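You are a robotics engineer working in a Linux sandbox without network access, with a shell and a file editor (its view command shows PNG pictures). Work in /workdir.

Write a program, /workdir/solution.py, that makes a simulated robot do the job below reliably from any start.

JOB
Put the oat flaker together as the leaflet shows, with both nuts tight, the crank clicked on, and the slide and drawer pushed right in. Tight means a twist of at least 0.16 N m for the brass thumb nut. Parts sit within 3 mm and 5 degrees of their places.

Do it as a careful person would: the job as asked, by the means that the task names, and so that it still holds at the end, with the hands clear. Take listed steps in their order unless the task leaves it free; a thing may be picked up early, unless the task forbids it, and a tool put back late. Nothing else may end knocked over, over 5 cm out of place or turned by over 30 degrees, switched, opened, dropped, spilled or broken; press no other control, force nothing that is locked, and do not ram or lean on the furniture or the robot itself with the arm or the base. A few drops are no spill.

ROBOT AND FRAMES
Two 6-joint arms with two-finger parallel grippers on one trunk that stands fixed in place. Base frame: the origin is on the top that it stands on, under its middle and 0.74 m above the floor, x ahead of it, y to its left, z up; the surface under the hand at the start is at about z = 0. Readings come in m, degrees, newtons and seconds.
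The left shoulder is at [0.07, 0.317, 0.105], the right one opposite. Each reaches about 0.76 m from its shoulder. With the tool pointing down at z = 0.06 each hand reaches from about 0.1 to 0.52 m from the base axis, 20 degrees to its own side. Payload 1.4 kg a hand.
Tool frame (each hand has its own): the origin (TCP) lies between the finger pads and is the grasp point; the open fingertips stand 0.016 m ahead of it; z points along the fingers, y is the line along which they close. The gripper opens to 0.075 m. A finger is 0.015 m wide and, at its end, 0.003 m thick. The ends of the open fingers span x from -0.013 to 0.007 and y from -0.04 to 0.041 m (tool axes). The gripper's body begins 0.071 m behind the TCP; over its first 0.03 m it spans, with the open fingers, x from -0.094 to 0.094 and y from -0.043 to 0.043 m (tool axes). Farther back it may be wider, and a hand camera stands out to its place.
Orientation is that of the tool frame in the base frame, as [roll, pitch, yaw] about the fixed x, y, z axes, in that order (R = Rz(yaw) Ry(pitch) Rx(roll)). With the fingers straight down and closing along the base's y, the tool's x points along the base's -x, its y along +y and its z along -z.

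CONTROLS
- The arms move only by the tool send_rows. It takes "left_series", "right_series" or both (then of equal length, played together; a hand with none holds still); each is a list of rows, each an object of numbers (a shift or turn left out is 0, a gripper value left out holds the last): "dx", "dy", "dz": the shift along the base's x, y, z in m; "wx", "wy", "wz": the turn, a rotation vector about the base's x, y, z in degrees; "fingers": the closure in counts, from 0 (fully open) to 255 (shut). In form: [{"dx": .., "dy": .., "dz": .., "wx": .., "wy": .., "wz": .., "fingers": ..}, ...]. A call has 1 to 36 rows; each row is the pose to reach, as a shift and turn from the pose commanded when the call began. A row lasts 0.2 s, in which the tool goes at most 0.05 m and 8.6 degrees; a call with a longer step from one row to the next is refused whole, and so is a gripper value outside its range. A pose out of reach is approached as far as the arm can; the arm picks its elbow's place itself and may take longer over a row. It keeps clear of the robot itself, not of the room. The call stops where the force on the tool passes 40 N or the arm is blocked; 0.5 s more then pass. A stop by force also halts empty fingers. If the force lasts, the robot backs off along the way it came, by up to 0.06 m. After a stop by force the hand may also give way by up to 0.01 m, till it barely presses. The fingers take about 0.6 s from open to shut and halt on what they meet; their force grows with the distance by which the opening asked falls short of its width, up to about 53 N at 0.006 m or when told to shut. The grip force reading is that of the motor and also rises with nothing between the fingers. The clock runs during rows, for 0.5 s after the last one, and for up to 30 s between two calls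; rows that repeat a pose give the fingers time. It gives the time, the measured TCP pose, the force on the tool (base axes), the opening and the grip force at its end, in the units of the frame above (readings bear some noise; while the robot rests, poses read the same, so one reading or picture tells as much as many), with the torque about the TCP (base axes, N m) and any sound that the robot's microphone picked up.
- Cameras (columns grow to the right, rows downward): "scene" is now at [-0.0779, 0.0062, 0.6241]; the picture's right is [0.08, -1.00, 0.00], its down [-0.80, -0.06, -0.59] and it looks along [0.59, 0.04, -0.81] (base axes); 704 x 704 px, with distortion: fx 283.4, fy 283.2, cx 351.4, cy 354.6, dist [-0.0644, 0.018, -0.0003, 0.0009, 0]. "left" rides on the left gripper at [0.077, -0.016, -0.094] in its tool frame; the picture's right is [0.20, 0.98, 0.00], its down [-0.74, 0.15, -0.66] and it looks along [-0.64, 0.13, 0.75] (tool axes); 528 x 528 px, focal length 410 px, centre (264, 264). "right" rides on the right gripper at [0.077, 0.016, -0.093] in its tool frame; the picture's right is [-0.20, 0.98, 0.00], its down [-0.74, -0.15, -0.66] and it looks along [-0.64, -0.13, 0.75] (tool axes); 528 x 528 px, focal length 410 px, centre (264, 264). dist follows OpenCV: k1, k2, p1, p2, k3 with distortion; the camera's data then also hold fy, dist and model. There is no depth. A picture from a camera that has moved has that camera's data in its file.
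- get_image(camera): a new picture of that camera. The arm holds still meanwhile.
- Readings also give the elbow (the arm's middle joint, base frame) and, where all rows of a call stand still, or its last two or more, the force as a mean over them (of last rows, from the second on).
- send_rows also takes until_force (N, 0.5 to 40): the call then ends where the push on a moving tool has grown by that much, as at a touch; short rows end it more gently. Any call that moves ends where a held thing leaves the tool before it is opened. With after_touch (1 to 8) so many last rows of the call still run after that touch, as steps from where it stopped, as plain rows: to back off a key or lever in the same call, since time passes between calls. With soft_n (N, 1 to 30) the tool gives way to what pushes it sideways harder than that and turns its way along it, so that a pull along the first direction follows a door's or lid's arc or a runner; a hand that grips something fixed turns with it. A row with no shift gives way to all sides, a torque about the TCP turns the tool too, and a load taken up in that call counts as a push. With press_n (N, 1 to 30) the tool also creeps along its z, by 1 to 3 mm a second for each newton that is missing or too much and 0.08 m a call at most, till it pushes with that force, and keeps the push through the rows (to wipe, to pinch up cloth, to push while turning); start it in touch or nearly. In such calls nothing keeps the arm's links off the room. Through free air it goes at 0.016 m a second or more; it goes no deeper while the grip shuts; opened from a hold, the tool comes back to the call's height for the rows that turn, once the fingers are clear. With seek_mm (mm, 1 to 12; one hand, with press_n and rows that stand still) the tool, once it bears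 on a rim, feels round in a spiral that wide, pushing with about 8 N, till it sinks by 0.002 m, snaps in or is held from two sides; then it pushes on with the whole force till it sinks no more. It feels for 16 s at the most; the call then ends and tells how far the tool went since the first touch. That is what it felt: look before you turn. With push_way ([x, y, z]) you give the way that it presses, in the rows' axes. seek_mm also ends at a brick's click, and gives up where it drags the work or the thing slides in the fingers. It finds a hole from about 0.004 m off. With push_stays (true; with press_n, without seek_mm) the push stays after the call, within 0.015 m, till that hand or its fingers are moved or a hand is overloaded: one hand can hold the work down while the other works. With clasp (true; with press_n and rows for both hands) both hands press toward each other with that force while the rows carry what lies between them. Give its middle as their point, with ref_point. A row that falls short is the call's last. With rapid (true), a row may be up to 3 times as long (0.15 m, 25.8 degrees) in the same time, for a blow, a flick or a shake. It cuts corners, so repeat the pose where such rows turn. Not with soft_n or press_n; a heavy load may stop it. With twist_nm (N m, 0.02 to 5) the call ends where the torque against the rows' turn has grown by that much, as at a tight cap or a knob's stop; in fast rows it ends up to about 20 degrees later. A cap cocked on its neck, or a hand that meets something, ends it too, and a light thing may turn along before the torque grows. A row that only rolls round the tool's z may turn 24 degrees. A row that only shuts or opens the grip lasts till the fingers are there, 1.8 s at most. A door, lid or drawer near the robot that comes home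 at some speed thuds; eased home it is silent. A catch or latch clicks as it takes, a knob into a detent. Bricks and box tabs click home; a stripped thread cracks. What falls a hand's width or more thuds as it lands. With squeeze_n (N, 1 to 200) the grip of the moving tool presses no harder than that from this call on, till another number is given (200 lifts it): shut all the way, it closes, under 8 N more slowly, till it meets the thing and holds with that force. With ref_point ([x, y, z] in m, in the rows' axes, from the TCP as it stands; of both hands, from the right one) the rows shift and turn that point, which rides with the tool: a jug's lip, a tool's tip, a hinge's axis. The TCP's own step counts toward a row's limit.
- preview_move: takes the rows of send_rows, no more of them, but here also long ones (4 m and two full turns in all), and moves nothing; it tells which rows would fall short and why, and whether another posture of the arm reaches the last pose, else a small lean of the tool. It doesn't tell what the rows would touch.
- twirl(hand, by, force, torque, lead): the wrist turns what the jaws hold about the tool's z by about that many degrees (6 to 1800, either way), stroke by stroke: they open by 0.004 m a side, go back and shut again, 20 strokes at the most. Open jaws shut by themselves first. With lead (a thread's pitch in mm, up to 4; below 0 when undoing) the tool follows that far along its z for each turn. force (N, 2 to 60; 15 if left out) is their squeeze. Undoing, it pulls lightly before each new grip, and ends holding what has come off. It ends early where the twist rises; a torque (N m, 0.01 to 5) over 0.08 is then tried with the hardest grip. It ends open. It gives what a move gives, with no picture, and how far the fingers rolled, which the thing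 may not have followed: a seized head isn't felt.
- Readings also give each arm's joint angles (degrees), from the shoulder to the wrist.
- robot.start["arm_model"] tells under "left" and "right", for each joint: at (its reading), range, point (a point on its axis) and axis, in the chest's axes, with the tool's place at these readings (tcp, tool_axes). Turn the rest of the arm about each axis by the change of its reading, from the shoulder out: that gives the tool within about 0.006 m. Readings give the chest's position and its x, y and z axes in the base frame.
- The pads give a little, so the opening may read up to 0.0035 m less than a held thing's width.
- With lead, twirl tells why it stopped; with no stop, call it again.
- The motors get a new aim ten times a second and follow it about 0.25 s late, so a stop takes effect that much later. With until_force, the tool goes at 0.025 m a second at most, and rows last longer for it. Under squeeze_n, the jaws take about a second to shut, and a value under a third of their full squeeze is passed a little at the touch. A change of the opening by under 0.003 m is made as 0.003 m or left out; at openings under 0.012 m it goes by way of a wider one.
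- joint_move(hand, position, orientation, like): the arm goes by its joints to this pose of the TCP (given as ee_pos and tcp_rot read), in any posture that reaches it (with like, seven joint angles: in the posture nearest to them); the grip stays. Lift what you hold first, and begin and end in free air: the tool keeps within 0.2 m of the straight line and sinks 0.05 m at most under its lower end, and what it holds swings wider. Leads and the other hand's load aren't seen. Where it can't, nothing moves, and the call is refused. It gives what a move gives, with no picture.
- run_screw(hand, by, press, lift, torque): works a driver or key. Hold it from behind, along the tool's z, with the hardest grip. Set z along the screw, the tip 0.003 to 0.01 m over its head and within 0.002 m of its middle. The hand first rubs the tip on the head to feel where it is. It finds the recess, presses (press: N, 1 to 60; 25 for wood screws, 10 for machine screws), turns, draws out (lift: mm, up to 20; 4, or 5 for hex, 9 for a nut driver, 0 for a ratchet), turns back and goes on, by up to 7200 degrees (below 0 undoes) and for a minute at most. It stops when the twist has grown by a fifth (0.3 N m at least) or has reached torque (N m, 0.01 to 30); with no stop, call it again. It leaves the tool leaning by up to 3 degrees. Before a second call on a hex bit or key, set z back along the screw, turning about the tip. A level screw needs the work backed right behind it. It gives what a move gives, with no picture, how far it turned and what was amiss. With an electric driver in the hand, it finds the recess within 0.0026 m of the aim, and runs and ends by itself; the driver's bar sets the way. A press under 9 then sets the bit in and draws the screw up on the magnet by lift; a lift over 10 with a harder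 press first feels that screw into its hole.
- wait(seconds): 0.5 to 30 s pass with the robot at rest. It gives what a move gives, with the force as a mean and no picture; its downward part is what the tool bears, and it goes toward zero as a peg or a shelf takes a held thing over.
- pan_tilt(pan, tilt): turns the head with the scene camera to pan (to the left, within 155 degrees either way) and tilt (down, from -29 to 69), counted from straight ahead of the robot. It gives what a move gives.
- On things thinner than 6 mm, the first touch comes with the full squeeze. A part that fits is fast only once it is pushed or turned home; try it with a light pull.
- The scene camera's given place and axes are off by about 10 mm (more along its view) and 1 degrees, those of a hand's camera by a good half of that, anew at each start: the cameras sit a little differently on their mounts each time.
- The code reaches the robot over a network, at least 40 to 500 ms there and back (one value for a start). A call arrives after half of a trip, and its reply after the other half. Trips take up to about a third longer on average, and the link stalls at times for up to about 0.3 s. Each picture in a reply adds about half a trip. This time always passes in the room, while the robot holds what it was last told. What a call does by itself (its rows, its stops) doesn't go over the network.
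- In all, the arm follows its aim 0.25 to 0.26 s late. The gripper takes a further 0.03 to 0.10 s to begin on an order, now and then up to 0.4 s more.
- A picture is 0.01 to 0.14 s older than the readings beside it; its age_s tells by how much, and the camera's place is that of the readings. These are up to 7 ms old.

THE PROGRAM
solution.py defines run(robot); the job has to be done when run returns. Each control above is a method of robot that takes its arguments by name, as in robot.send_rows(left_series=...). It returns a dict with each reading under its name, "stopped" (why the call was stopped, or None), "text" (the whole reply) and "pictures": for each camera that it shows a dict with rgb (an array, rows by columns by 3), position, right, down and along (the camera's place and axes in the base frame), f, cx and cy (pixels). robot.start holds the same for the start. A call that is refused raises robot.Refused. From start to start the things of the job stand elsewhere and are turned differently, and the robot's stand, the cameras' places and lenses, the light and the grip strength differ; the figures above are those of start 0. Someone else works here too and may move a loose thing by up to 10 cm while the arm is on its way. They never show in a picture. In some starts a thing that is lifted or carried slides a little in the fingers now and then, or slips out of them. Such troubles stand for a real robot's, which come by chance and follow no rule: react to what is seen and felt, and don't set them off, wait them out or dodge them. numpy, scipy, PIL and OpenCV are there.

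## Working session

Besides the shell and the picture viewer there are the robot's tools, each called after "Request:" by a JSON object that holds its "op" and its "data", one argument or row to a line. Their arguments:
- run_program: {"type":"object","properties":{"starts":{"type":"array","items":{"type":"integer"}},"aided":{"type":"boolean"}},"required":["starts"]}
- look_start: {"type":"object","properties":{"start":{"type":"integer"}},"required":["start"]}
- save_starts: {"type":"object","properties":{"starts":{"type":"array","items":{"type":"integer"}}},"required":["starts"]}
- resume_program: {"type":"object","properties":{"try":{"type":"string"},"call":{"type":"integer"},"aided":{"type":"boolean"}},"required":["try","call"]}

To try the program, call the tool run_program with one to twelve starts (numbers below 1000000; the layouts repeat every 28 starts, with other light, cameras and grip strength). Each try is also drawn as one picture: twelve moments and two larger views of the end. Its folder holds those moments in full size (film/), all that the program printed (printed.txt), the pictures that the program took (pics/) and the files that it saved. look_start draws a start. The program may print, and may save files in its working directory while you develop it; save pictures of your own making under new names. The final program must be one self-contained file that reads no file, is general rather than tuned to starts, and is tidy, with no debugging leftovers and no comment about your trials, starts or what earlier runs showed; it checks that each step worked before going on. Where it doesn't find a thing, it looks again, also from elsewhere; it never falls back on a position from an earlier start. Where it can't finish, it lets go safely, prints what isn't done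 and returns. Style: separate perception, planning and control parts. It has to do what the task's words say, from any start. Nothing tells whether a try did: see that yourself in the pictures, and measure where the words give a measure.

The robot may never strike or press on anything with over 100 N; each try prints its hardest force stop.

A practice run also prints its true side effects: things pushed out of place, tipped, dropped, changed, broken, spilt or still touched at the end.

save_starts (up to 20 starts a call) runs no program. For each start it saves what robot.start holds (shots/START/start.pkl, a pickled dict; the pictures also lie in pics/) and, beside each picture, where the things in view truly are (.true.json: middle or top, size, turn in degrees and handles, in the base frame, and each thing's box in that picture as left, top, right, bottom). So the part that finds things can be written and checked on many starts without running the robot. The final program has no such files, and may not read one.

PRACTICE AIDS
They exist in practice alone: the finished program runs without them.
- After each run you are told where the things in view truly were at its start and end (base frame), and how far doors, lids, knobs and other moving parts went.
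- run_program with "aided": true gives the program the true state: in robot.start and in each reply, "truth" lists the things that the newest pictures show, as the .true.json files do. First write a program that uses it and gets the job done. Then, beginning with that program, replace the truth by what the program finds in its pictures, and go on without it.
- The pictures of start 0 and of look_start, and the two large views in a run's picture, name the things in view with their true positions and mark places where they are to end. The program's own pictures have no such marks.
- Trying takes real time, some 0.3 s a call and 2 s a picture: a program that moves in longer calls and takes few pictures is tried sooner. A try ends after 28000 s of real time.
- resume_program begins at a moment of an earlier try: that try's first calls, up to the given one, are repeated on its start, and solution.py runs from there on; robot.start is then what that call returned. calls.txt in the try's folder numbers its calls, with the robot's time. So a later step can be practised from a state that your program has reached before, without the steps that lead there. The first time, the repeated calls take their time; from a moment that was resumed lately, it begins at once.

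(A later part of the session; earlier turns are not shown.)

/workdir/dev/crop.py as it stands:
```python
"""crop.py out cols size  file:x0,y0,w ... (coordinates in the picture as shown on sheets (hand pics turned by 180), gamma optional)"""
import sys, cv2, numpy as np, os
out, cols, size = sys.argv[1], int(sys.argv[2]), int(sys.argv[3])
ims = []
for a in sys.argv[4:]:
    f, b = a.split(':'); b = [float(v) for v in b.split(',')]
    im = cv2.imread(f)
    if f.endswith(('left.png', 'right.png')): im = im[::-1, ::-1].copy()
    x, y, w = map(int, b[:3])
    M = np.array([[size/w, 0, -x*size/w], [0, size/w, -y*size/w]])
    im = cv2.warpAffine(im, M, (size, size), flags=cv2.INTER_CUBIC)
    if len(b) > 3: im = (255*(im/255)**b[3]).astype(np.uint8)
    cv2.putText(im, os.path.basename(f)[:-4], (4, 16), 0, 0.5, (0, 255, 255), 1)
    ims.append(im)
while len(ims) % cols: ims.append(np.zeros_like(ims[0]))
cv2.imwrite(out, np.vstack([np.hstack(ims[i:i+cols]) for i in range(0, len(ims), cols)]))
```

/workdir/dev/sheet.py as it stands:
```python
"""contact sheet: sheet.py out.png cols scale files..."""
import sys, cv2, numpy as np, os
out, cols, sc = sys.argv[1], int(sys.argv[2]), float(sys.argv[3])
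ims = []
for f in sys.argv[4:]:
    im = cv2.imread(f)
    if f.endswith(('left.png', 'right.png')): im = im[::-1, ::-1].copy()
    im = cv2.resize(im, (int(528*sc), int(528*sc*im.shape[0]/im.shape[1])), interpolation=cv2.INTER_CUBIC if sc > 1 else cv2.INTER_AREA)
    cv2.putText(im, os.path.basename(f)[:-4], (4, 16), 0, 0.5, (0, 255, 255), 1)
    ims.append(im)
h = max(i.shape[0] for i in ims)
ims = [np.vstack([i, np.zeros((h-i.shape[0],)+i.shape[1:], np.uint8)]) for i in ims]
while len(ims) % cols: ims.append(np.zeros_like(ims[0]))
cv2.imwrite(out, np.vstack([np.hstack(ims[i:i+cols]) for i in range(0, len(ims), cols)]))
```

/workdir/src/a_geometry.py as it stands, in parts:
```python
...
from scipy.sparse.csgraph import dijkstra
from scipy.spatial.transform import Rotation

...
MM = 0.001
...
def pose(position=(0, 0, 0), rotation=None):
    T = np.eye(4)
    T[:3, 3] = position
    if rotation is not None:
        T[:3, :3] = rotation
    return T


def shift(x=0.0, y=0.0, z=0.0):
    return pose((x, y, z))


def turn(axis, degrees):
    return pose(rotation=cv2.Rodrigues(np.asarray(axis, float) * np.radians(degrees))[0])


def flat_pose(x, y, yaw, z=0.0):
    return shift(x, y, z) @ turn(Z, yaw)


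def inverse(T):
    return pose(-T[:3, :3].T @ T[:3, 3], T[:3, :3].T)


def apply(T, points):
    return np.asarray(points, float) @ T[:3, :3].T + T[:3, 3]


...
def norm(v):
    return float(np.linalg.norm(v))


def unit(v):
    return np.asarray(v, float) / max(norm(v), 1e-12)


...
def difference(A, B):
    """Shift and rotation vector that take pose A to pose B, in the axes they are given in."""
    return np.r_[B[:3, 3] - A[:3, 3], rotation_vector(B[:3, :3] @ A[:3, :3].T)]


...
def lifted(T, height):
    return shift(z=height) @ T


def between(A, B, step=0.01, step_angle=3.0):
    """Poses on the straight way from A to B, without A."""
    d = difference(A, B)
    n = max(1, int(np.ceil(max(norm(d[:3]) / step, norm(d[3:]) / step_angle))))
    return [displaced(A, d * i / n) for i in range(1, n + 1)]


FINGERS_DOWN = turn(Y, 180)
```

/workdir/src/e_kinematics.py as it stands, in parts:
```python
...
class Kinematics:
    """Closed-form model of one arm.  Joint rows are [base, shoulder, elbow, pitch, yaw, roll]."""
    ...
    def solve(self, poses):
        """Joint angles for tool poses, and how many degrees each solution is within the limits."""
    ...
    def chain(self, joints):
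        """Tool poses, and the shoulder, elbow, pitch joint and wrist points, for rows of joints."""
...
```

```bash
cd /workdir && cat > src/f_paths.py <<'EOF'


def hand_spheres(opening):
    """Rows of x, y, z, radius that cover the hand, in the tool frame."""
    rows = []
    for sign in (1, -1):
        for x, z, radius in FINGER_SPHERES:
            rows.append((x, sign * (opening / 2 + 0.45 * radius), z, radius))
    return np.array(rows + BODY_SPHERES)


FINGER_SPHERES = [(0, 0.010, 0.007), (0, -0.003, 0.009), (-0.003, -0.018, 0.013),
                  (-0.008, -0.036, 0.018), (-0.015, -0.058, 0.024)]
BODY_SPHERES = [(-0.06, 0.02, -0.098, 0.032), (-0.06, -0.02, -0.098, 0.032), (-0.015, 0.02, -0.098, 0.032),
                (-0.015, -0.02, -0.098, 0.032), (0.035, 0, -0.11, 0.035), (0.08, 0, -0.105, 0.036),
                (-0.044, 0, -0.14, 0.04)]


class Obstacles:
    """The table and a set of boxes, each given by the pose of its middle and its half sizes."""

    def __init__(self, boxes):
        boxes = list(boxes) + [(shift(z=-0.5), (2.0, 2.0, 0.5))]
        self.rotation = np.array([T[:3, :3] for T, _ in boxes])
        self.middle = np.einsum("bi,bij->bj", np.array([T[:3, 3] for T, _ in boxes]), self.rotation)
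        self.half = np.array([half for _, half in boxes], float)

    def distance(self, points):
        flat = points.reshape(-1, 3)
        nearest = np.full(len(flat), np.inf)
        for rotation, middle, half in zip(self.rotation, self.middle, self.half):
            d = np.abs(flat @ rotation - middle) - half
            outside = np.maximum(d, 0)
            nearest = np.minimum(nearest, np.sqrt((outside * outside).sum(1)) + np.minimum(d.max(1), 0))
        return nearest.reshape(points.shape[:-1])


class PathPlanner:
    """Finds joint paths for one arm, whose hand and load are given as spheres in the tool frame."""

    def __init__(self, kinematics, obstacles, spheres):
        self.kin, self.obstacles, self.spheres = kinematics, obstacles, spheres
        self.random = np.random.default_rng(0)

    def clearance(self, joints):
        T, links = self.kin.chain(joints)
        hand = np.einsum("nij,sj->nsi", T[:, :3, :3], self.spheres[:, :3]) + T[:, None, :3, 3]
        arm = np.stack([links[:, 1], (links[:, 1] + links[:, 2]) / 2, links[:, 2], links[:, 3]], 1)
        radii = np.r_[self.spheres[:, 3], 0.055, 0.045, 0.045, 0.045]
        points = np.concatenate([hand, arm], 1)
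        room = (self.obstacles.distance(points) - radii).min(1)
        own = np.full(len(T), np.inf)
        for part in np.linspace(-0.2, 0.6, 5):
            centre = links[:, 0] + part * (links[:, 1] - links[:, 0])
            gap = np.linalg.norm(hand - centre[:, None], axis=2) - self.spheres[:, 3] - 0.05
            own = np.minimum(own, gap.min(1))
        return np.minimum(room, own)

    @staticmethod
    def _line(a, b):
        n = int(np.abs(b - a).max() / 1.5) + 2
        return a + (b - a) * np.linspace(0, 1, n)[:, None]

    def path(self, start, goal, margin=0.025):
        """Joint rows from start to goal that keep the margin, save where they leave and arrive."""
        ends = np.array([start, goal])
        end_room = self.clearance(ends) - 0.002
        end_tips = self.kin.chain(ends)[0][:, :3, 3]

        def free(a, b):
            rows = self._line(a, b)
            away = np.linalg.norm(self.kin.chain(rows)[0][:, None, :3, 3] - end_tips, axis=2)
            needed = np.minimum(margin, (end_room + 0.25 * away).min(1))
            return bool((self.clearance(rows) >= needed).all())

        if free(start, goal):
            return self._line(start, goal)
        nodes = [start, goal] + self._via_points(start, goal, margin)
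        route = self._shortest(nodes, free)
        if route is None:
            return None
        return np.vstack([self._line(a, b) for a, b in zip(route, route[1:])])

    def _via_points(self, start, goal, margin):
        found = []
        for q in (start, goal):
            T = self.kin.chain(q)[0][0]
            backed = [T @ shift(z=-d) for d in (0.04, 0.08)] + [lifted(T, d) for d in (0.03, 0.06, 0.1)]
            joints, slack = self.kin.solve(backed)
            found += list(joints[slack > 0])
        for part in np.linspace(0, 1, 5):
            q = start + part * (goal - start)
            found += [q - [0, up, bend, 0, 0, 0] for up, bend in ((8, 8), (15, 5), (5, 20), (20, 25), (35, 10))]
            found += list(q + self.random.normal([0, -12, -12, 0, 0, 0], [15, 15, 15, 15, 10, 10], (5, 6)))
        found = np.clip(found, self.kin.low + 2, self.kin.high - 2)
        found[:, 2] = np.maximum(found[:, 2], 32)
        return list(found[self.clearance(found) > margin / 2])

    @staticmethod
    def _shortest(nodes, free):
        """Cheapest route from node 0 to node 1; edges are only tested when a route needs them."""
        nodes = np.array(nodes)
        cost = np.linalg.norm((nodes[:, None] - nodes) * [1, 1, 1, 0.6, 0.6, 0.4], axis=2) + 5
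        tested = set()
        for _ in range(400):
            total, before = dijkstra(cost, indices=0, return_predecessors=True)
            if not np.isfinite(total[1]):
                return None
            route = [1]
            while route[-1] != 0:
                route.append(before[route[-1]])
            for edge in zip(route, route[1:]):
                if edge not in tested and not free(nodes[edge[0]], nodes[edge[1]]):
                    cost[edge] = cost[edge[::-1]] = 0
                    break
                tested.update((edge, edge[::-1]))
            else:
                return nodes[route[::-1]]
        return None
EOF
sed -i 's/^from scipy.spatial.transform import Rotation/from scipy.sparse.csgraph import dijkstra\nfrom scipy.spatial.transform import Rotation/' src/a_geometry.py
cat > dev/lab.py <<'EOF'
"""survey helpers (development only)"""
import pickle
for f in ['a_geometry','e_kinematics','f_paths']: exec(open(f'/workdir/src/{f}.py').read())
np.set_printoptions(precision=4,suppress=True,linewidth=160)
def cam_T(pic): 
    u,_,vt=np.linalg.svd(np.array([pic['right'],pic['down'],pic['along']]).T); return pose(pic['position'],u@vt)
class Arm:
    def __init__(s, robot, side):
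        s.r=robot; s.side=side; s.last=robot.start; s.kin=Kinematics(robot.start['arm_model'][side])
        s.cam=inverse(s.T)@cam_T(robot.start['pictures'][side]); s.cmd=s.T; s.boxes=[]
    @property
    def T(s): return pose(s.last[s.side+'_ee_pos'],Rotation.from_euler('xyz',s.last[s.side+'_tcp_rot'],degrees=True).as_matrix())
    @property
    def F(s): return np.array(s.last[s.side+'_ft_force'])
    @property
    def q(s): return s.kin.solve(s.T)[0][0]
    def send(s, poses, fingers=None, **kw):
        for k in range(0,len(poses),36):
            rows=[dict(zip(['dx','dy','dz','wx','wy','wz'],map(float,difference(s.cmd,P)))) for P in poses[k:k+36]]
            if fingers is not None:
                for r in rows: r['fingers']=fingers
            s.last=s.r.send_rows(**{s.side+'_series':rows},**kw)
            s.cmd=poses[k:k+36][-1]
            if s.last['stopped']:
                print('STOP',s.last['stopped']); s.cmd=s.T; break
        return s.last
    def line(s,T,step=0.04,astep=7.5,**kw): return s.send(between(s.cmd,T,step,astep),**kw)
    def planner(s): return PathPlanner(s.kin,Obstacles(s.boxes),hand_spheres(s.last[s.side+'_width']))
    def go(s,T):
        q,m=s.kin.solve(T)
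        path=s.planner().path(s.kin.solve(s.cmd)[0][0],q[0])
        if path is None or m[0]<0: print('no path'); return False
        P=s.kin.chain(path)[0]; out=[]; cur=s.cmd
        for a,b in zip(P,P[1:]):
            d=difference(cur,b)
            if norm(d[:3])>0.045 or norm(d[3:])>8: out.append(a); cur=a
        s.send(out+[T]); return True
    def view(s,target,dist,az,el,room=0.015):
        C=[];sc=[]
        for dd in (0,0.02,0.04,0.07):
         for da in (0,-10,10,-20,20):
          for de in (0,-10,10):
            for ro in range(-180,180,20):
                W=shift(*target)@turn(Z,az+da)@turn(Y,90+el+de)@turn(Z,90+ro)@shift(z=-dist-dd)
                C.append(W@inverse(s.cam)); sc.append(dd*500+abs(da)+abs(de)*1.5+abs(ro)*0.1)
        q,m=s.kin.solve(C); ok=(m>3)
        ok[ok]=s.planner().clearance(q[ok])>room
        if not ok.any(): return None
        i=np.argmin(np.where(ok,sc,1e9)); return C[i]
    def look(s,name,*a,**k):
        T=s.view(*a,**k)
        if T is None: print('no view',name,a); return
        if s.go(T): s.snap(name)
    def snap(s,name,camera=None):
        c=camera or s.side
        r=s.r.get_image(camera=c); pic=r['pictures'][c]
        Arm.n=getattr(Arm,'n',0)+1
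        cv2.imwrite(f'v{Arm.n:02d}_{name}_{c}.png',pic['rgb'][...,::-1])
        pickle.dump(r,open(f'v{Arm.n:02d}_{name}_{c}.pkl','wb')); return r
def box(x,y,yaw,sx,sy,h): return (flat_pose(x,y,yaw,h/2),(sx/2,sy/2,h/2))
BOX0=[box(.36,.044,0,.12,.13,.15),box(.539,.021,14,.12,.12,.115),box(.416,.27,12,.11,.18,.045),box(.243,.427,-9,.07,.09,.068),box(.70,.37,0,.16,.4,.28),
      box(.536,-.271,4,.125,.125,.04),box(.227,-.362,21,.095,.125,.06),box(.7,-.45,0,.2,.2,.1),box(.2,0.,0,.6,1.3,.025),box(.5,0.,0,.3,1.3,.025),box(0,0,0,.1,.1,.7),box(.9,0,0,.2,3,1)]
EOF
cat > solution.py <<'EOF'
exec(open('/workdir/dev/lab.py').read())
def run(robot):
    L = Arm(robot, 'left'); R = Arm(robot, 'right'); L.boxes=R.boxes=BOX0
    F=(0.36,0.044,0.08)
    L.look('frame',F,0.22,-90,35); L.look('frame',F,0.22,-20,35); L.look('frame',F,0.2,0,15);L.look('frame',F,0.22,-130,45)
    L.look('roller',(0.41,0.27,0.02),0.2,12,45); L.look('roller',(0.40,0.185,0.024),0.15,-10,35); L.look('roller',(0.40,0.185,0.024),0.15,-40,60)
    L.look('clamp',(0.296,0.317,0.012),0.16,73,30); L.look('clamp',(0.296,0.317,0.012),0.16,-17,30); L.look('clamp',(0.296,0.317,0.012),0.16,30,70)
    L.look('bush',(0.25,0.19,0.011),0.15,-81,30); L.look('bush',(0.25,0.19,0.011),0.15,-30,45); L.look('bush',(0.25,0.19,0.011),0.15,9,35);L.look('bush',(0.25,0.19,0.011),0.15,-81,80)
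    L.look('guard',(0.245,0.427,0.035),0.18,0,45); L.look('guard',(0.245,0.427,0.035),0.18,60,45)
    L.go(flat_pose(.3,.35,0,.18)@turn(Y,-20)@FINGERS_DOWN)
    R.look('frame',F,0.22,90,35); R.look('frame',F,0.22,20,35)
    R.look('hopper',(0.539,0.021,0.056),0.22,60,40); R.look('hopper',(0.539,0.021,0.056),0.22,100,20); R.look('hopper',(0.539,0.021,0.07),0.2,100,80)
    R.look('crank',(0.46,-0.11,0.01),0.17,50,45); R.look('crank',(0.42,-0.1,0.01),0.15,-90,35); R.look('crank',(0.46,-0.11,0.01),0.16,0,45); R.look('crank',(0.42,-0.1,0.01),0.15,-50,35)
    R.look('slide',(0.234,-0.181,0.009),0.17,0,35); R.look('slide',(0.234,-0.181,0.009),0.17,90,45); R.look('slide',(0.234,-0.181,0.009),0.17,147,35)
    R.look('nut',(0.139,-0.115,0.008),0.15,70,45)
    R.look('drawer',(0.227,-0.362,0.029),0.2,0,45); R.look('drawer',(0.227,-0.362,0.029),0.2,60,45); R.look('drawer',(0.227,-0.362,0.029),0.2,-60,45)
    R.look('lid',(0.536,-0.271,0.02),0.2,0,15)
    # the hand itself
    R.go(flat_pose(.30,-.03,90,.30)@turn(Y,-60)@FINGERS_DOWN)
    h=apply(R.T,(0,0,-.05)); print(R.T)
    L.boxes=BOX0+[(shift(*h),(.08,.08,.08))]
    L.look('hand',h,0.33,-90,20); L.look('hand',h,0.33,-45,0); L.look('hand',h,0.33,-20,20); R.snap('hand','scene')
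    R.send([R.cmd],fingers=255); L.snap('hand'); R.snap('hand'); R.snap('hand','scene')
EOF
```

```text
(no output)
```

Request:
{"op": "run_program", "data": {
  "starts": [0]
}}

```text
start 0: the program ran to its end; ended at 126 s after 73 calls; force stops 0; side effects: none; picture: runs/006_start0/film.png
truly, at the start (base frame, m): bronze bush middle [0.239, 0.005, 0.011], turned -32.0 degrees; bronze bush middle [0.336, 0.433, 0.011], turned -167.0 degrees; bronze bush middle [0.25, 0.19, 0.011], turned -81.0 degrees; bronze bush middle [0.273, 0.601, 0.011], turned -26.0 degrees; long roller middle [0.386, 0.261, 0.024], turned -168.0 degrees; short roller middle [0.446, 0.28, 0.024], turned 12.0 degrees; clear guard middle [0.22, 0.431, 0.035], turned -99.0 degrees; bearing clamp middle [0.472, 0.466, 0.012], turned -42.0 degrees; clear guard middle [0.267, 0.423, 0.035], turned -99.0 degrees; bearing clamp middle [0.296, 0.317, 0.012], turned 73.0 degrees; oat hopper middle [0.539, 0.021, 0.056], turned -166.0 degrees; feed slide middle [0.234, -0.181, 0.009], turned 147.0 degrees; hopper lid middle [0.536, -0.271, 0.02], turned -86.0 degrees; flake drawer middle [0.227, -0.362, 0.029], turned 21.0 degrees; brass thumb nut middle [0.119, -0.019, 0.008], turned 84.0 degrees; brass thumb nut middle [0.139, -0.115, 0.008], turned 13.0 degrees
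truly, at the end (base frame, m): bronze bush middle [0.239, 0.005, 0.011], turned -32.0 degrees; bronze bush middle [0.336, 0.433, 0.011], turned -167.0 degrees; bronze bush middle [0.25, 0.19, 0.011], turned -81.0 degrees; bronze bush middle [0.273, 0.601, 0.011], turned -26.0 degrees; long roller middle [0.386, 0.261, 0.024], turned -168.0 degrees; short roller middle [0.446, 0.28, 0.024], turned 12.0 degrees; clear guard middle [0.22, 0.431, 0.035], turned -99.0 degrees; bearing clamp middle [0.472, 0.466, 0.012], turned -42.0 degrees; clear guard middle [0.267, 0.423, 0.035], turned -99.0 degrees; bearing clamp middle [0.296, 0.317, 0.012], turned 73.0 degrees; oat hopper middle [0.539, 0.021, 0.056], turned -166.0 degrees; feed slide middle [0.234, -0.181, 0.009], turned 147.0 degrees; hopper lid middle [0.536, -0.271, 0.02], turned -86.0 degrees; flake drawer middle [0.227, -0.362, 0.029], turned 21.0 degrees; brass thumb nut middle [0.119, -0.019, 0.008], turned 84.0 degrees; brass thumb nut middle [0.139, -0.115, 0.008], turned 13.0 degrees
no view clamp ((0.296, 0.317, 0.012), 0.16, -17, 30)
no view crank ((0.42, -0.1, 0.01), 0.15, -90, 35)
no view crank ((0.42, -0.1, 0.01), 0.15, -50, 35)
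[[-0.0151 -0.9999  0.0081  0.3048]
 [-0.5103  0.0147  0.8599 -0.0304]
 [-0.8599  0.0089 -0.5105  0.2943]
 [ 0.      0.      0.      1.    ]]
```

```bash
cd /workdir; D=$(ls -d runs/* | tail -1); ls $D/v*.png | xargs -n1 basename | tr '\n' ' '
```

```text
v01_frame_left.png v02_frame_left.png v03_frame_left.png v04_frame_left.png v05_roller_left.png v06_roller_left.png v07_roller_left.png v08_clamp_left.png v09_clamp_left.png v10_bush_left.png v11_bush_left.png v12_bush_left.png v13_bush_left.png v14_guard_left.png v15_guard_left.png v16_frame_right.png v17_frame_right.png v18_hopper_right.png v19_hopper_right.png v20_hopper_right.png v21_crank_right.png v22_crank_right.png v23_slide_right.png v24_slide_right.png v25_slide_right.png v26_nut_right.png v27_drawer_right.png v28_drawer_right.png v29_drawer_right.png v30_lid_right.png v31_hand_left.png v32_hand_left.png v33_hand_left.png v34_hand_scene.png v35_hand_left.png v36_hand_right.png v37_hand_scene.png 
```

```bash
cd /workdir; P=runs/006_start0; python3 dev/sheet.py view/a.png 4 0.9 $P/v0[5-9]*.png $P/v1[0-5]*.png $P/v03*.png;  python3 dev/sheet.py view/b.png 4 0.9 $P/v1[89]*.png $P/v2[0-9]*.png ; python3 dev/sheet.py view/c.png 3 1 $P/v3[0-35-6]*.png
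```

```text
(no output)
```

View /workdir/view/a.png

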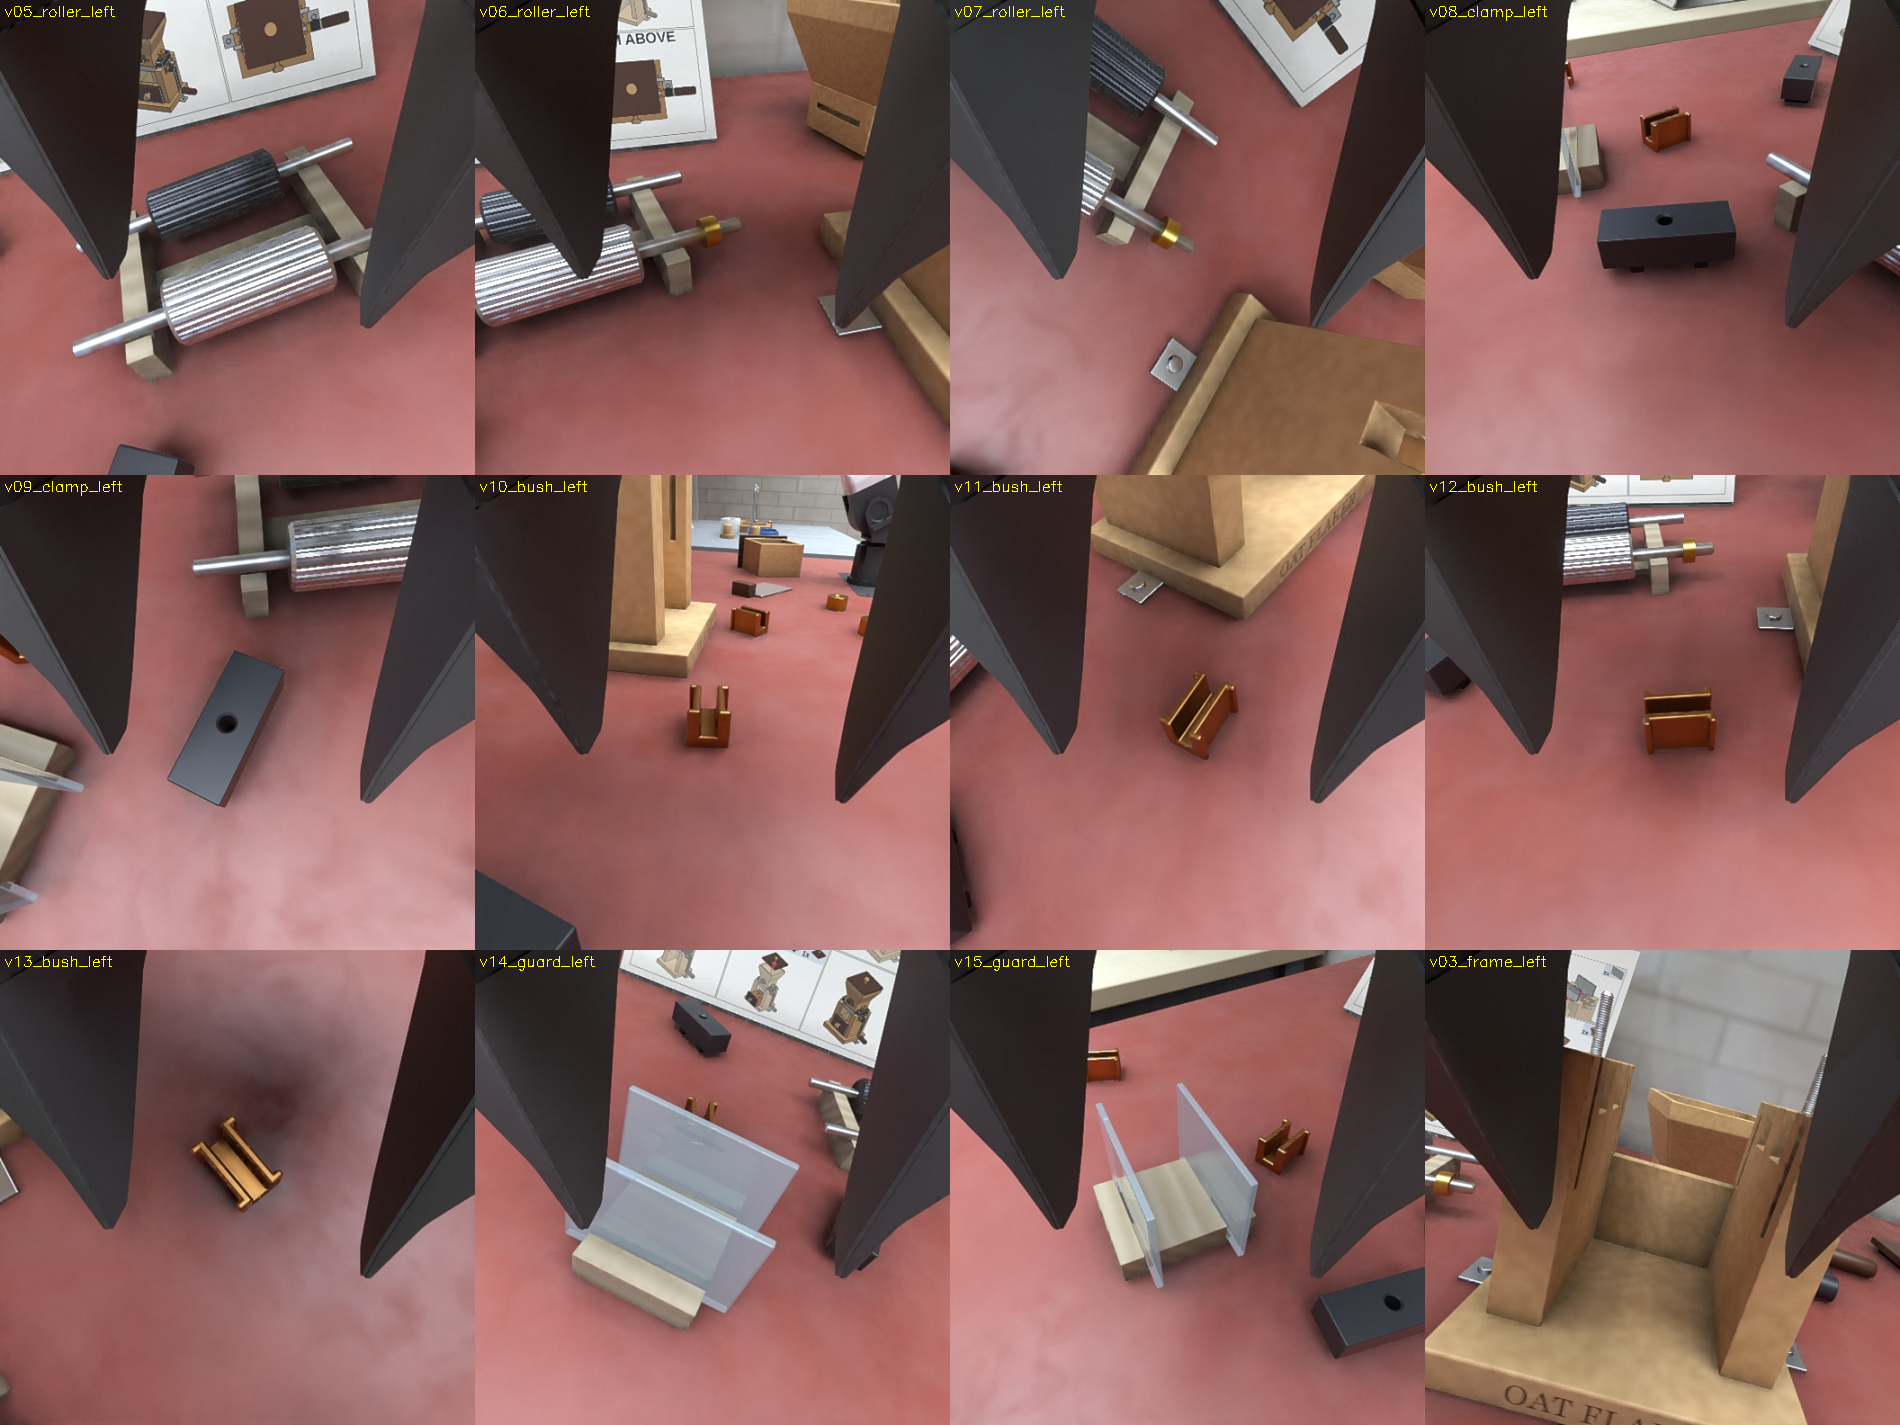

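View /workdir/view/b.png

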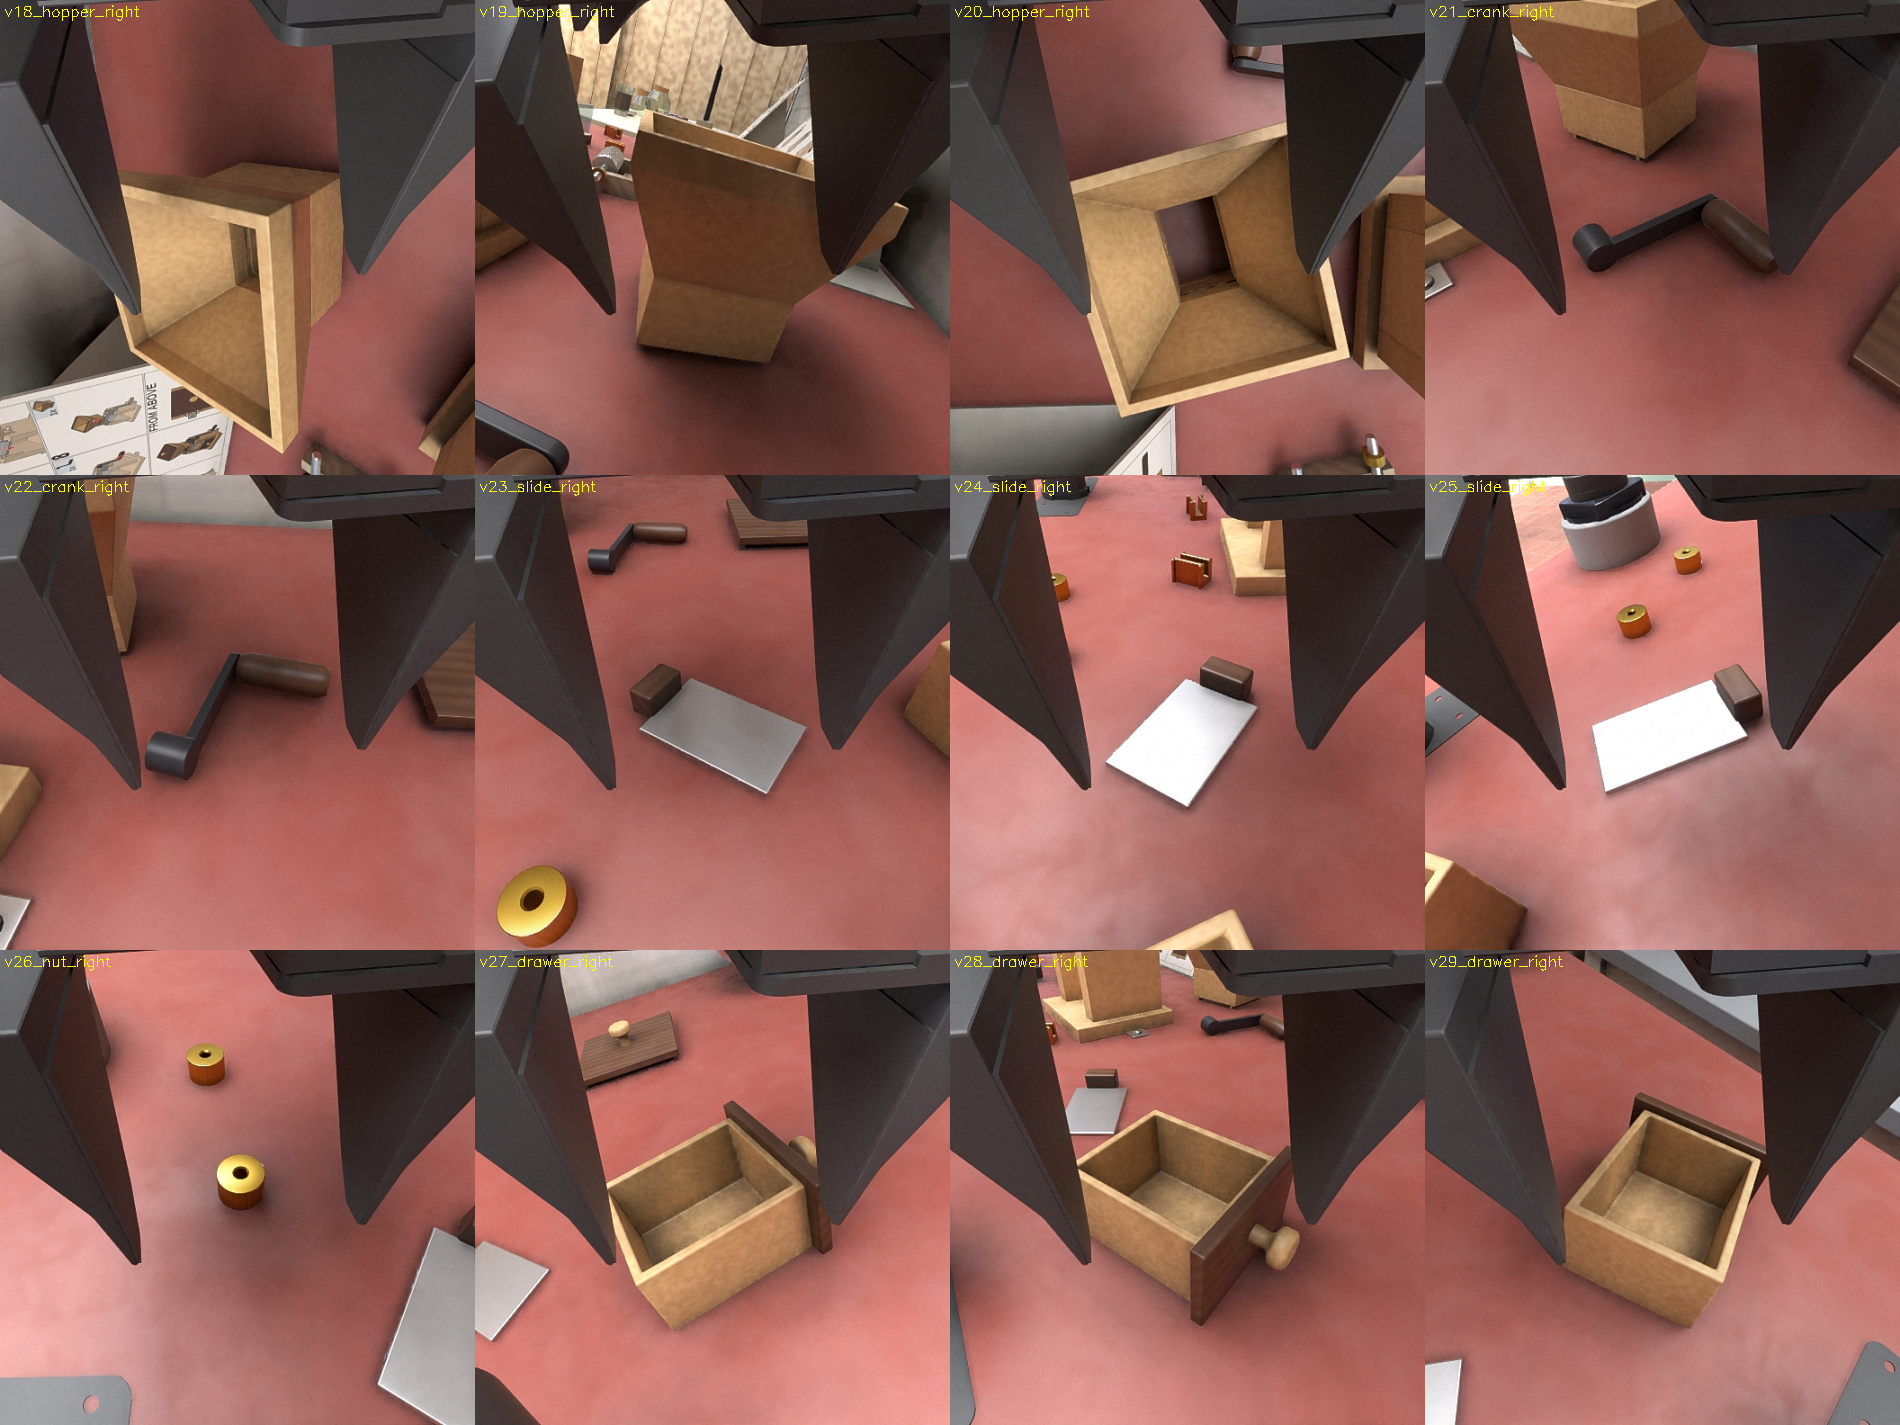

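View /workdir/view/c.png

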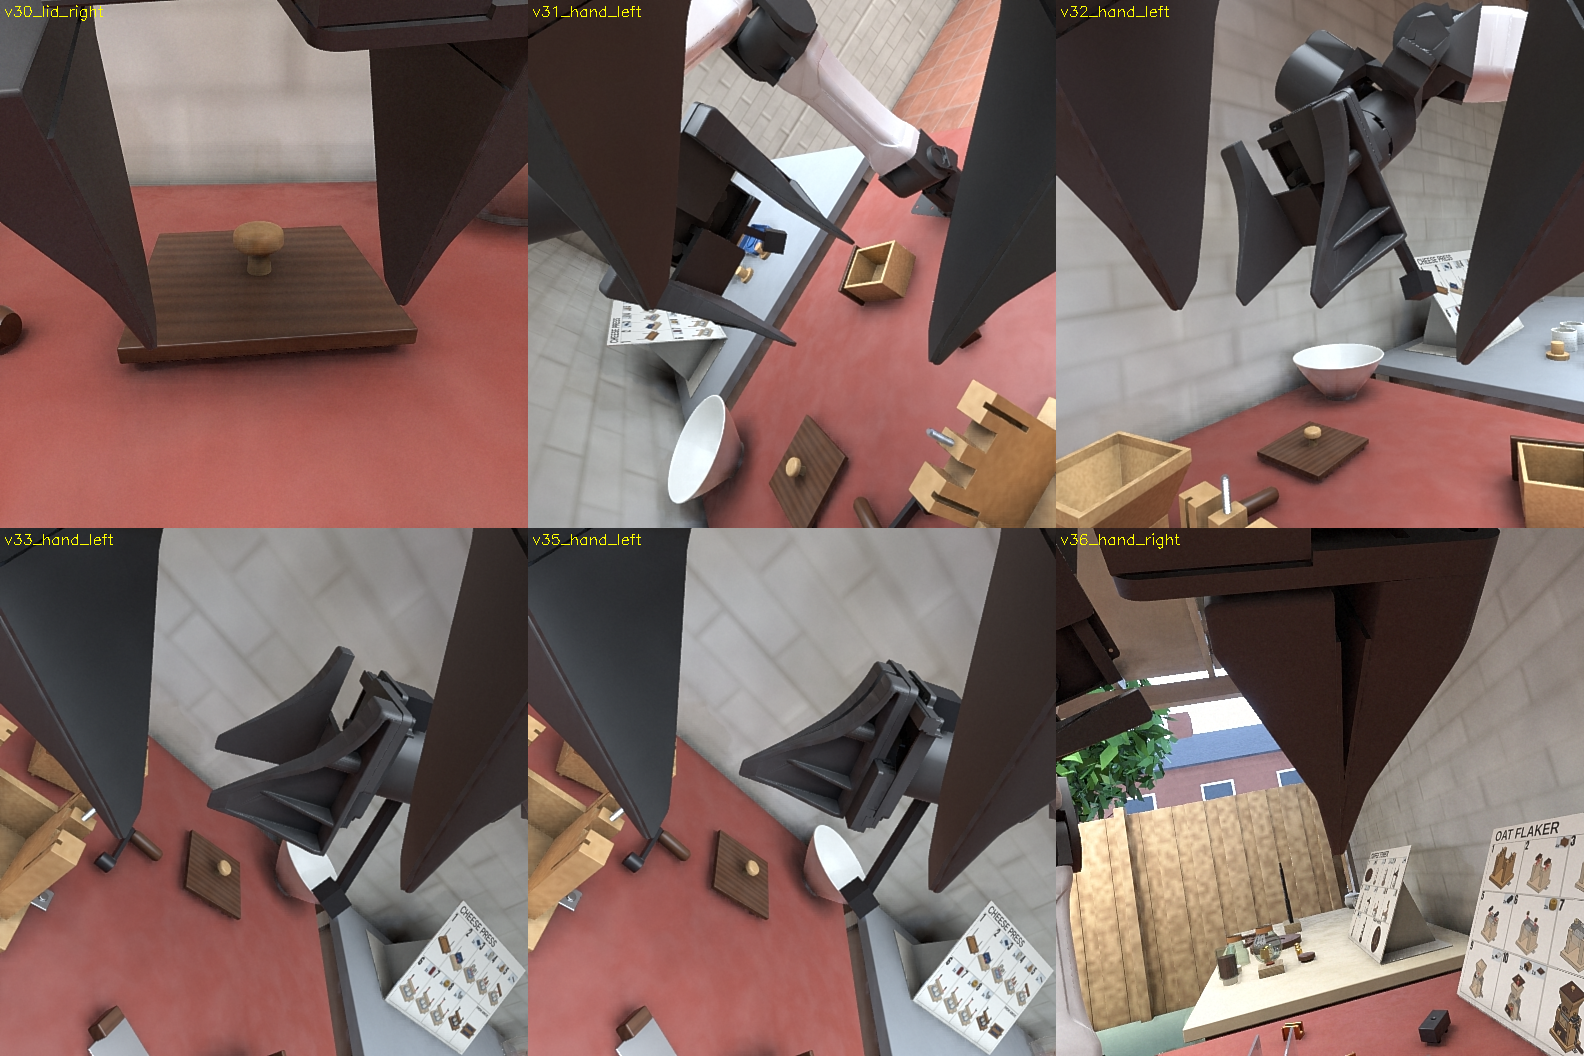

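```bash
cd /workdir && cat > src/b_shapes.py <<'EOF'
# =====================================================================================
# Shapes: unions of convex solids, with the points on their edges that a camera can see
# =====================================================================================


class Solid:
    """Convex hull of points given in millimetres.  Shallow creases count only as outlines."""

    def __init__(self, points, weight=1.0):
        self.points = np.array(points, float) * MM
        self.weight = weight
        hull = ConvexHull(self.points)
        self.planes = hull.equations[np.unique(np.round(hull.equations, 7), axis=0, return_index=True)[1]]
        self.edges = []
        for i, (corners, neighbours) in enumerate(zip(hull.simplices, hull.neighbors)):
            for k, j in enumerate(neighbours):
                normals = hull.equations[[i, j], :3]
                if i < j and normals[0] @ normals[1] < 0.99999:
                    self.edges.append((*self.points[np.delete(corners, k)], *normals))


def block(xs, ys, zs, weight=1.0):
    return Solid(list(itertools.product(xs, ys, zs)), weight)


def ring(axis, middle, radius, level, sides=28):
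    """Corners of a circle around a line along the given axis (0, 1 or 2)."""
    angles = np.arange(sides) * 2 * np.pi / sides
    flat = np.array(middle) + radius * np.stack([np.cos(angles), np.sin(angles)], 1)
    return np.insert(flat, axis, level, axis=1)


def lathed(axis, middle, profile, weight=1.0, sides=28):
    """Solid of revolution; the profile lists (place along the axis, radius)."""
    return Solid(np.vstack([ring(axis, middle, radius, level, sides) for level, radius in profile]), weight)


def rod(axis, middle, radius, ends, weight=1.0, sides=28):
    return lathed(axis, middle, [(end, radius) for end in ends], weight, sides)


class Shape:
    """Solids, plus closed lines drawn on them, sampled into edge points."""

    def __init__(self, solids, lines=(), spacing=0.002, clear=False):
        self.solids, self.clear = solids, clear
        corners = np.vstack([s.points for s in solids])
        self.low, self.high = corners.min(0), corners.max(0)
        self.middle = (self.low + self.high) / 2
        self.radius = np.linalg.norm(corners - self.middle, axis=1).max()
        self.planes = np.vstack([s.planes for s in solids])
        self.first_plane = np.cumsum([0] + [len(s.planes) for s in solids[:-1]])
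        edges = [(*edge, s.weight) for s in solids for edge in s.edges]
        for line in lines:
            line = np.array(line, float) * MM
            edges += [(a, b, 0 * X, 0 * X, 1.0) for a, b in zip(line, np.roll(line, 1, 0))]
        rows = []
        for a, b, n1, n2, weight in edges:
            n = max(1, int(round(norm(b - a) / spacing)))
            share = weight * min(1.0, norm(b - a) / n / spacing)
            rows += [np.r_[a + (b - a) * (i + 0.5) / n, unit(b - a), n1, n2, share] for i in range(n) if weight > 0]
        rows = np.array(rows).reshape(-1, 13)
        rows = rows[self._on_crease(rows[:, :3], rows[:, 3:6], rows[:, 6:9], rows[:, 9:12])]
        self.points, self.tangents, self.weights = rows[:, :3], rows[:, 3:6], rows[:, 12]
        self.normals = rows[:, 6:12].reshape(-1, 2, 3)
        self.smooth = (self.normals[:, 0] * self.normals[:, 1]).sum(1) > 0.92

    def depth(self, points):
        """Roughly how far outside the shape the points are; negative inside."""
        heights = points @ self.planes[:, :3].T + self.planes[:, 3]
        return np.maximum.reduceat(heights, self.first_plane, axis=1).min(1)

    def _on_crease(self, points, tangents, n1, n2):
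        """Drops the edge points that are buried, or that lie on a flat joint of two solids."""
        if len(points) == 0:
            return np.zeros(0, bool)
        across = np.cross(tangents, n1)
        angles = (np.arange(24) + 0.37) * np.pi / 12
        filled = sum(self.depth(points + 5e-5 * (np.cos(a) * n1 + np.sin(a) * across)) < 0 for a in angles)
        shallow = (n1 * n2).sum(1) > 0.92
        return (filled < 24) & ((filled != 12) | shallow) | (np.abs(n1).sum(1) == 0)

    def hides(self, eye, points, grow=0.0):
        """Which of the points are behind the shape as seen from the eye, both in its own frame."""
        rays = points - eye
        length = np.linalg.norm(rays, axis=1)
        to_middle = self.middle - eye
        along = rays @ to_middle / length
        near = (to_middle @ to_middle - along ** 2 < (self.radius + grow) ** 2) & (length > along - self.radius)
        hidden = np.zeros(len(points), bool)
        if near.any():
            height = self.planes[:, :3] @ eye + self.planes[:, 3] - grow + 4e-5
            slope = (rays[near] / length[near, None]) @ self.planes[:, :3].T
            reach = -height / np.where(np.abs(slope) < 1e-9, 1e-9, slope)
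            enter = np.maximum.reduceat(np.where(slope <= -1e-9, reach, 0), self.first_plane, axis=1)
            leave = np.minimum.reduceat(np.where(slope > -1e-9, reach, 9), self.first_plane, axis=1)
            hidden[near] = ((enter < leave) & (enter < length[near, None] - 3e-4)).any(1)
        return hidden

    def seen_from(self, eye):
        """Indices of the edge points that the shape itself leaves visible from the eye."""
        facing = np.einsum("nkj,nj->nk", self.normals, eye - self.points) > 0
        drawn = ~self.normals.any(axis=(1, 2))
        index = np.flatnonzero(np.where(self.smooth, facing[:, 0] != facing[:, 1], facing.any(1) | drawn))
        return index[~self.hides(eye, self.points[index])]
EOF
sed -i 's/^from scipy.spatial.transform import Rotation/from scipy.spatial import ConvexHull\nfrom scipy.spatial.transform import Rotation/' src/a_geometry.py
cat > dev/tri.py <<'EOF'
exec(open('/workdir/dev/lab.py').read())
import json,glob
def load(f):
    if f.endswith('.pkl'):
        r=pickle.load(open(f,'rb')); return list(r['pictures'].values())[0]
    p=json.load(open(f[:-4]+'.json')); p['rgb']=cv2.imread(f)[...,::-1].copy(); return p
def ray(p,u,v):
    """u,v in the picture turned by 180 degrees"""
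    T=cam_T(p); return T[:3,3],T[:3,:3]@unit([(527-u-263.5)/p['f'],(527-v-263.5)/p['f'],1])
EOF
cat > /tmp/t.py <<'EOF'
exec(open('/workdir/dev/tri.py').read())
r=pickle.load(open('/workdir/runs/006_start0/v26_nut_right.pkl','rb')); print(r.keys())
for f,side in [('runs/006_start0/v13_bush_left.pkl','left'),('runs/006_start0/v24_slide_right.pkl','right')]:
    p=load(f); d=pickle.load(open('/workdir/shots/0/start.pkl','rb'))
    Tt=pose(d[side+'_ee_pos'],Rotation.from_euler('xyz',d[side+'_tcp_rot'],degrees=True).as_matrix())
    C=inverse(Tt)@cam_T(d['pictures'][side]); Ci=inverse(C)
    outs=[]
    for y in (0.0375,-0.0375):
        xs,zs=np.meshgrid(np.arange(-110,40,0.3),np.arange(-100,30,0.3))
        P=apply(Ci,np.stack([xs*MM,0*xs+y,zs*MM],-1))
        u=(P[...,0]/P[...,2]*p['f']+263.5).astype('f4'); v=(P[...,1]/P[...,2]*p['f']+263.5).astype('f4'); u[P[...,2]<0]=-9
        im=(255*(cv2.remap(p['rgb'],u,v,cv2.INTER_LINEAR)/255)**0.6).astype(np.uint8)
        for g in range(-100,40,20): cv2.line(im,(int((g+110)/.3),0),(int((g+110)/.3),999),(0,255,0),1); cv2.putText(im,str(g),(int((g+110)/.3),12),0,.4,(255,255,0))
        for g in range(-100,30,20): cv2.line(im,(0,int((g+100)/.3)),(999,int((g+100)/.3)),(0,255,0),1); cv2.putText(im,str(g),(0,int((g+100)/.3)),0,.4,(255,255,0))
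        outs.append(im)
    cv2.imwrite(f'/tmp/f_{side}.png',np.hstack(outs)[...,::-1])
cv2.imwrite('view/a.png',np.vstack([cv2.imread('/tmp/f_left.png'),cv2.imread('/tmp/f_right.png')]))
EOF
python3 /tmp/t.py; P=runs/005_start0/pics; Q=runs/006_start0; python3 dev/crop.py view/b.png 2 792 $P/007_left.png:0,0,528 $Q/v16_frame_right.png:0,0,528
```

```text
dict_keys(['stopped', 'text', 'taken', 'pictures'])
```

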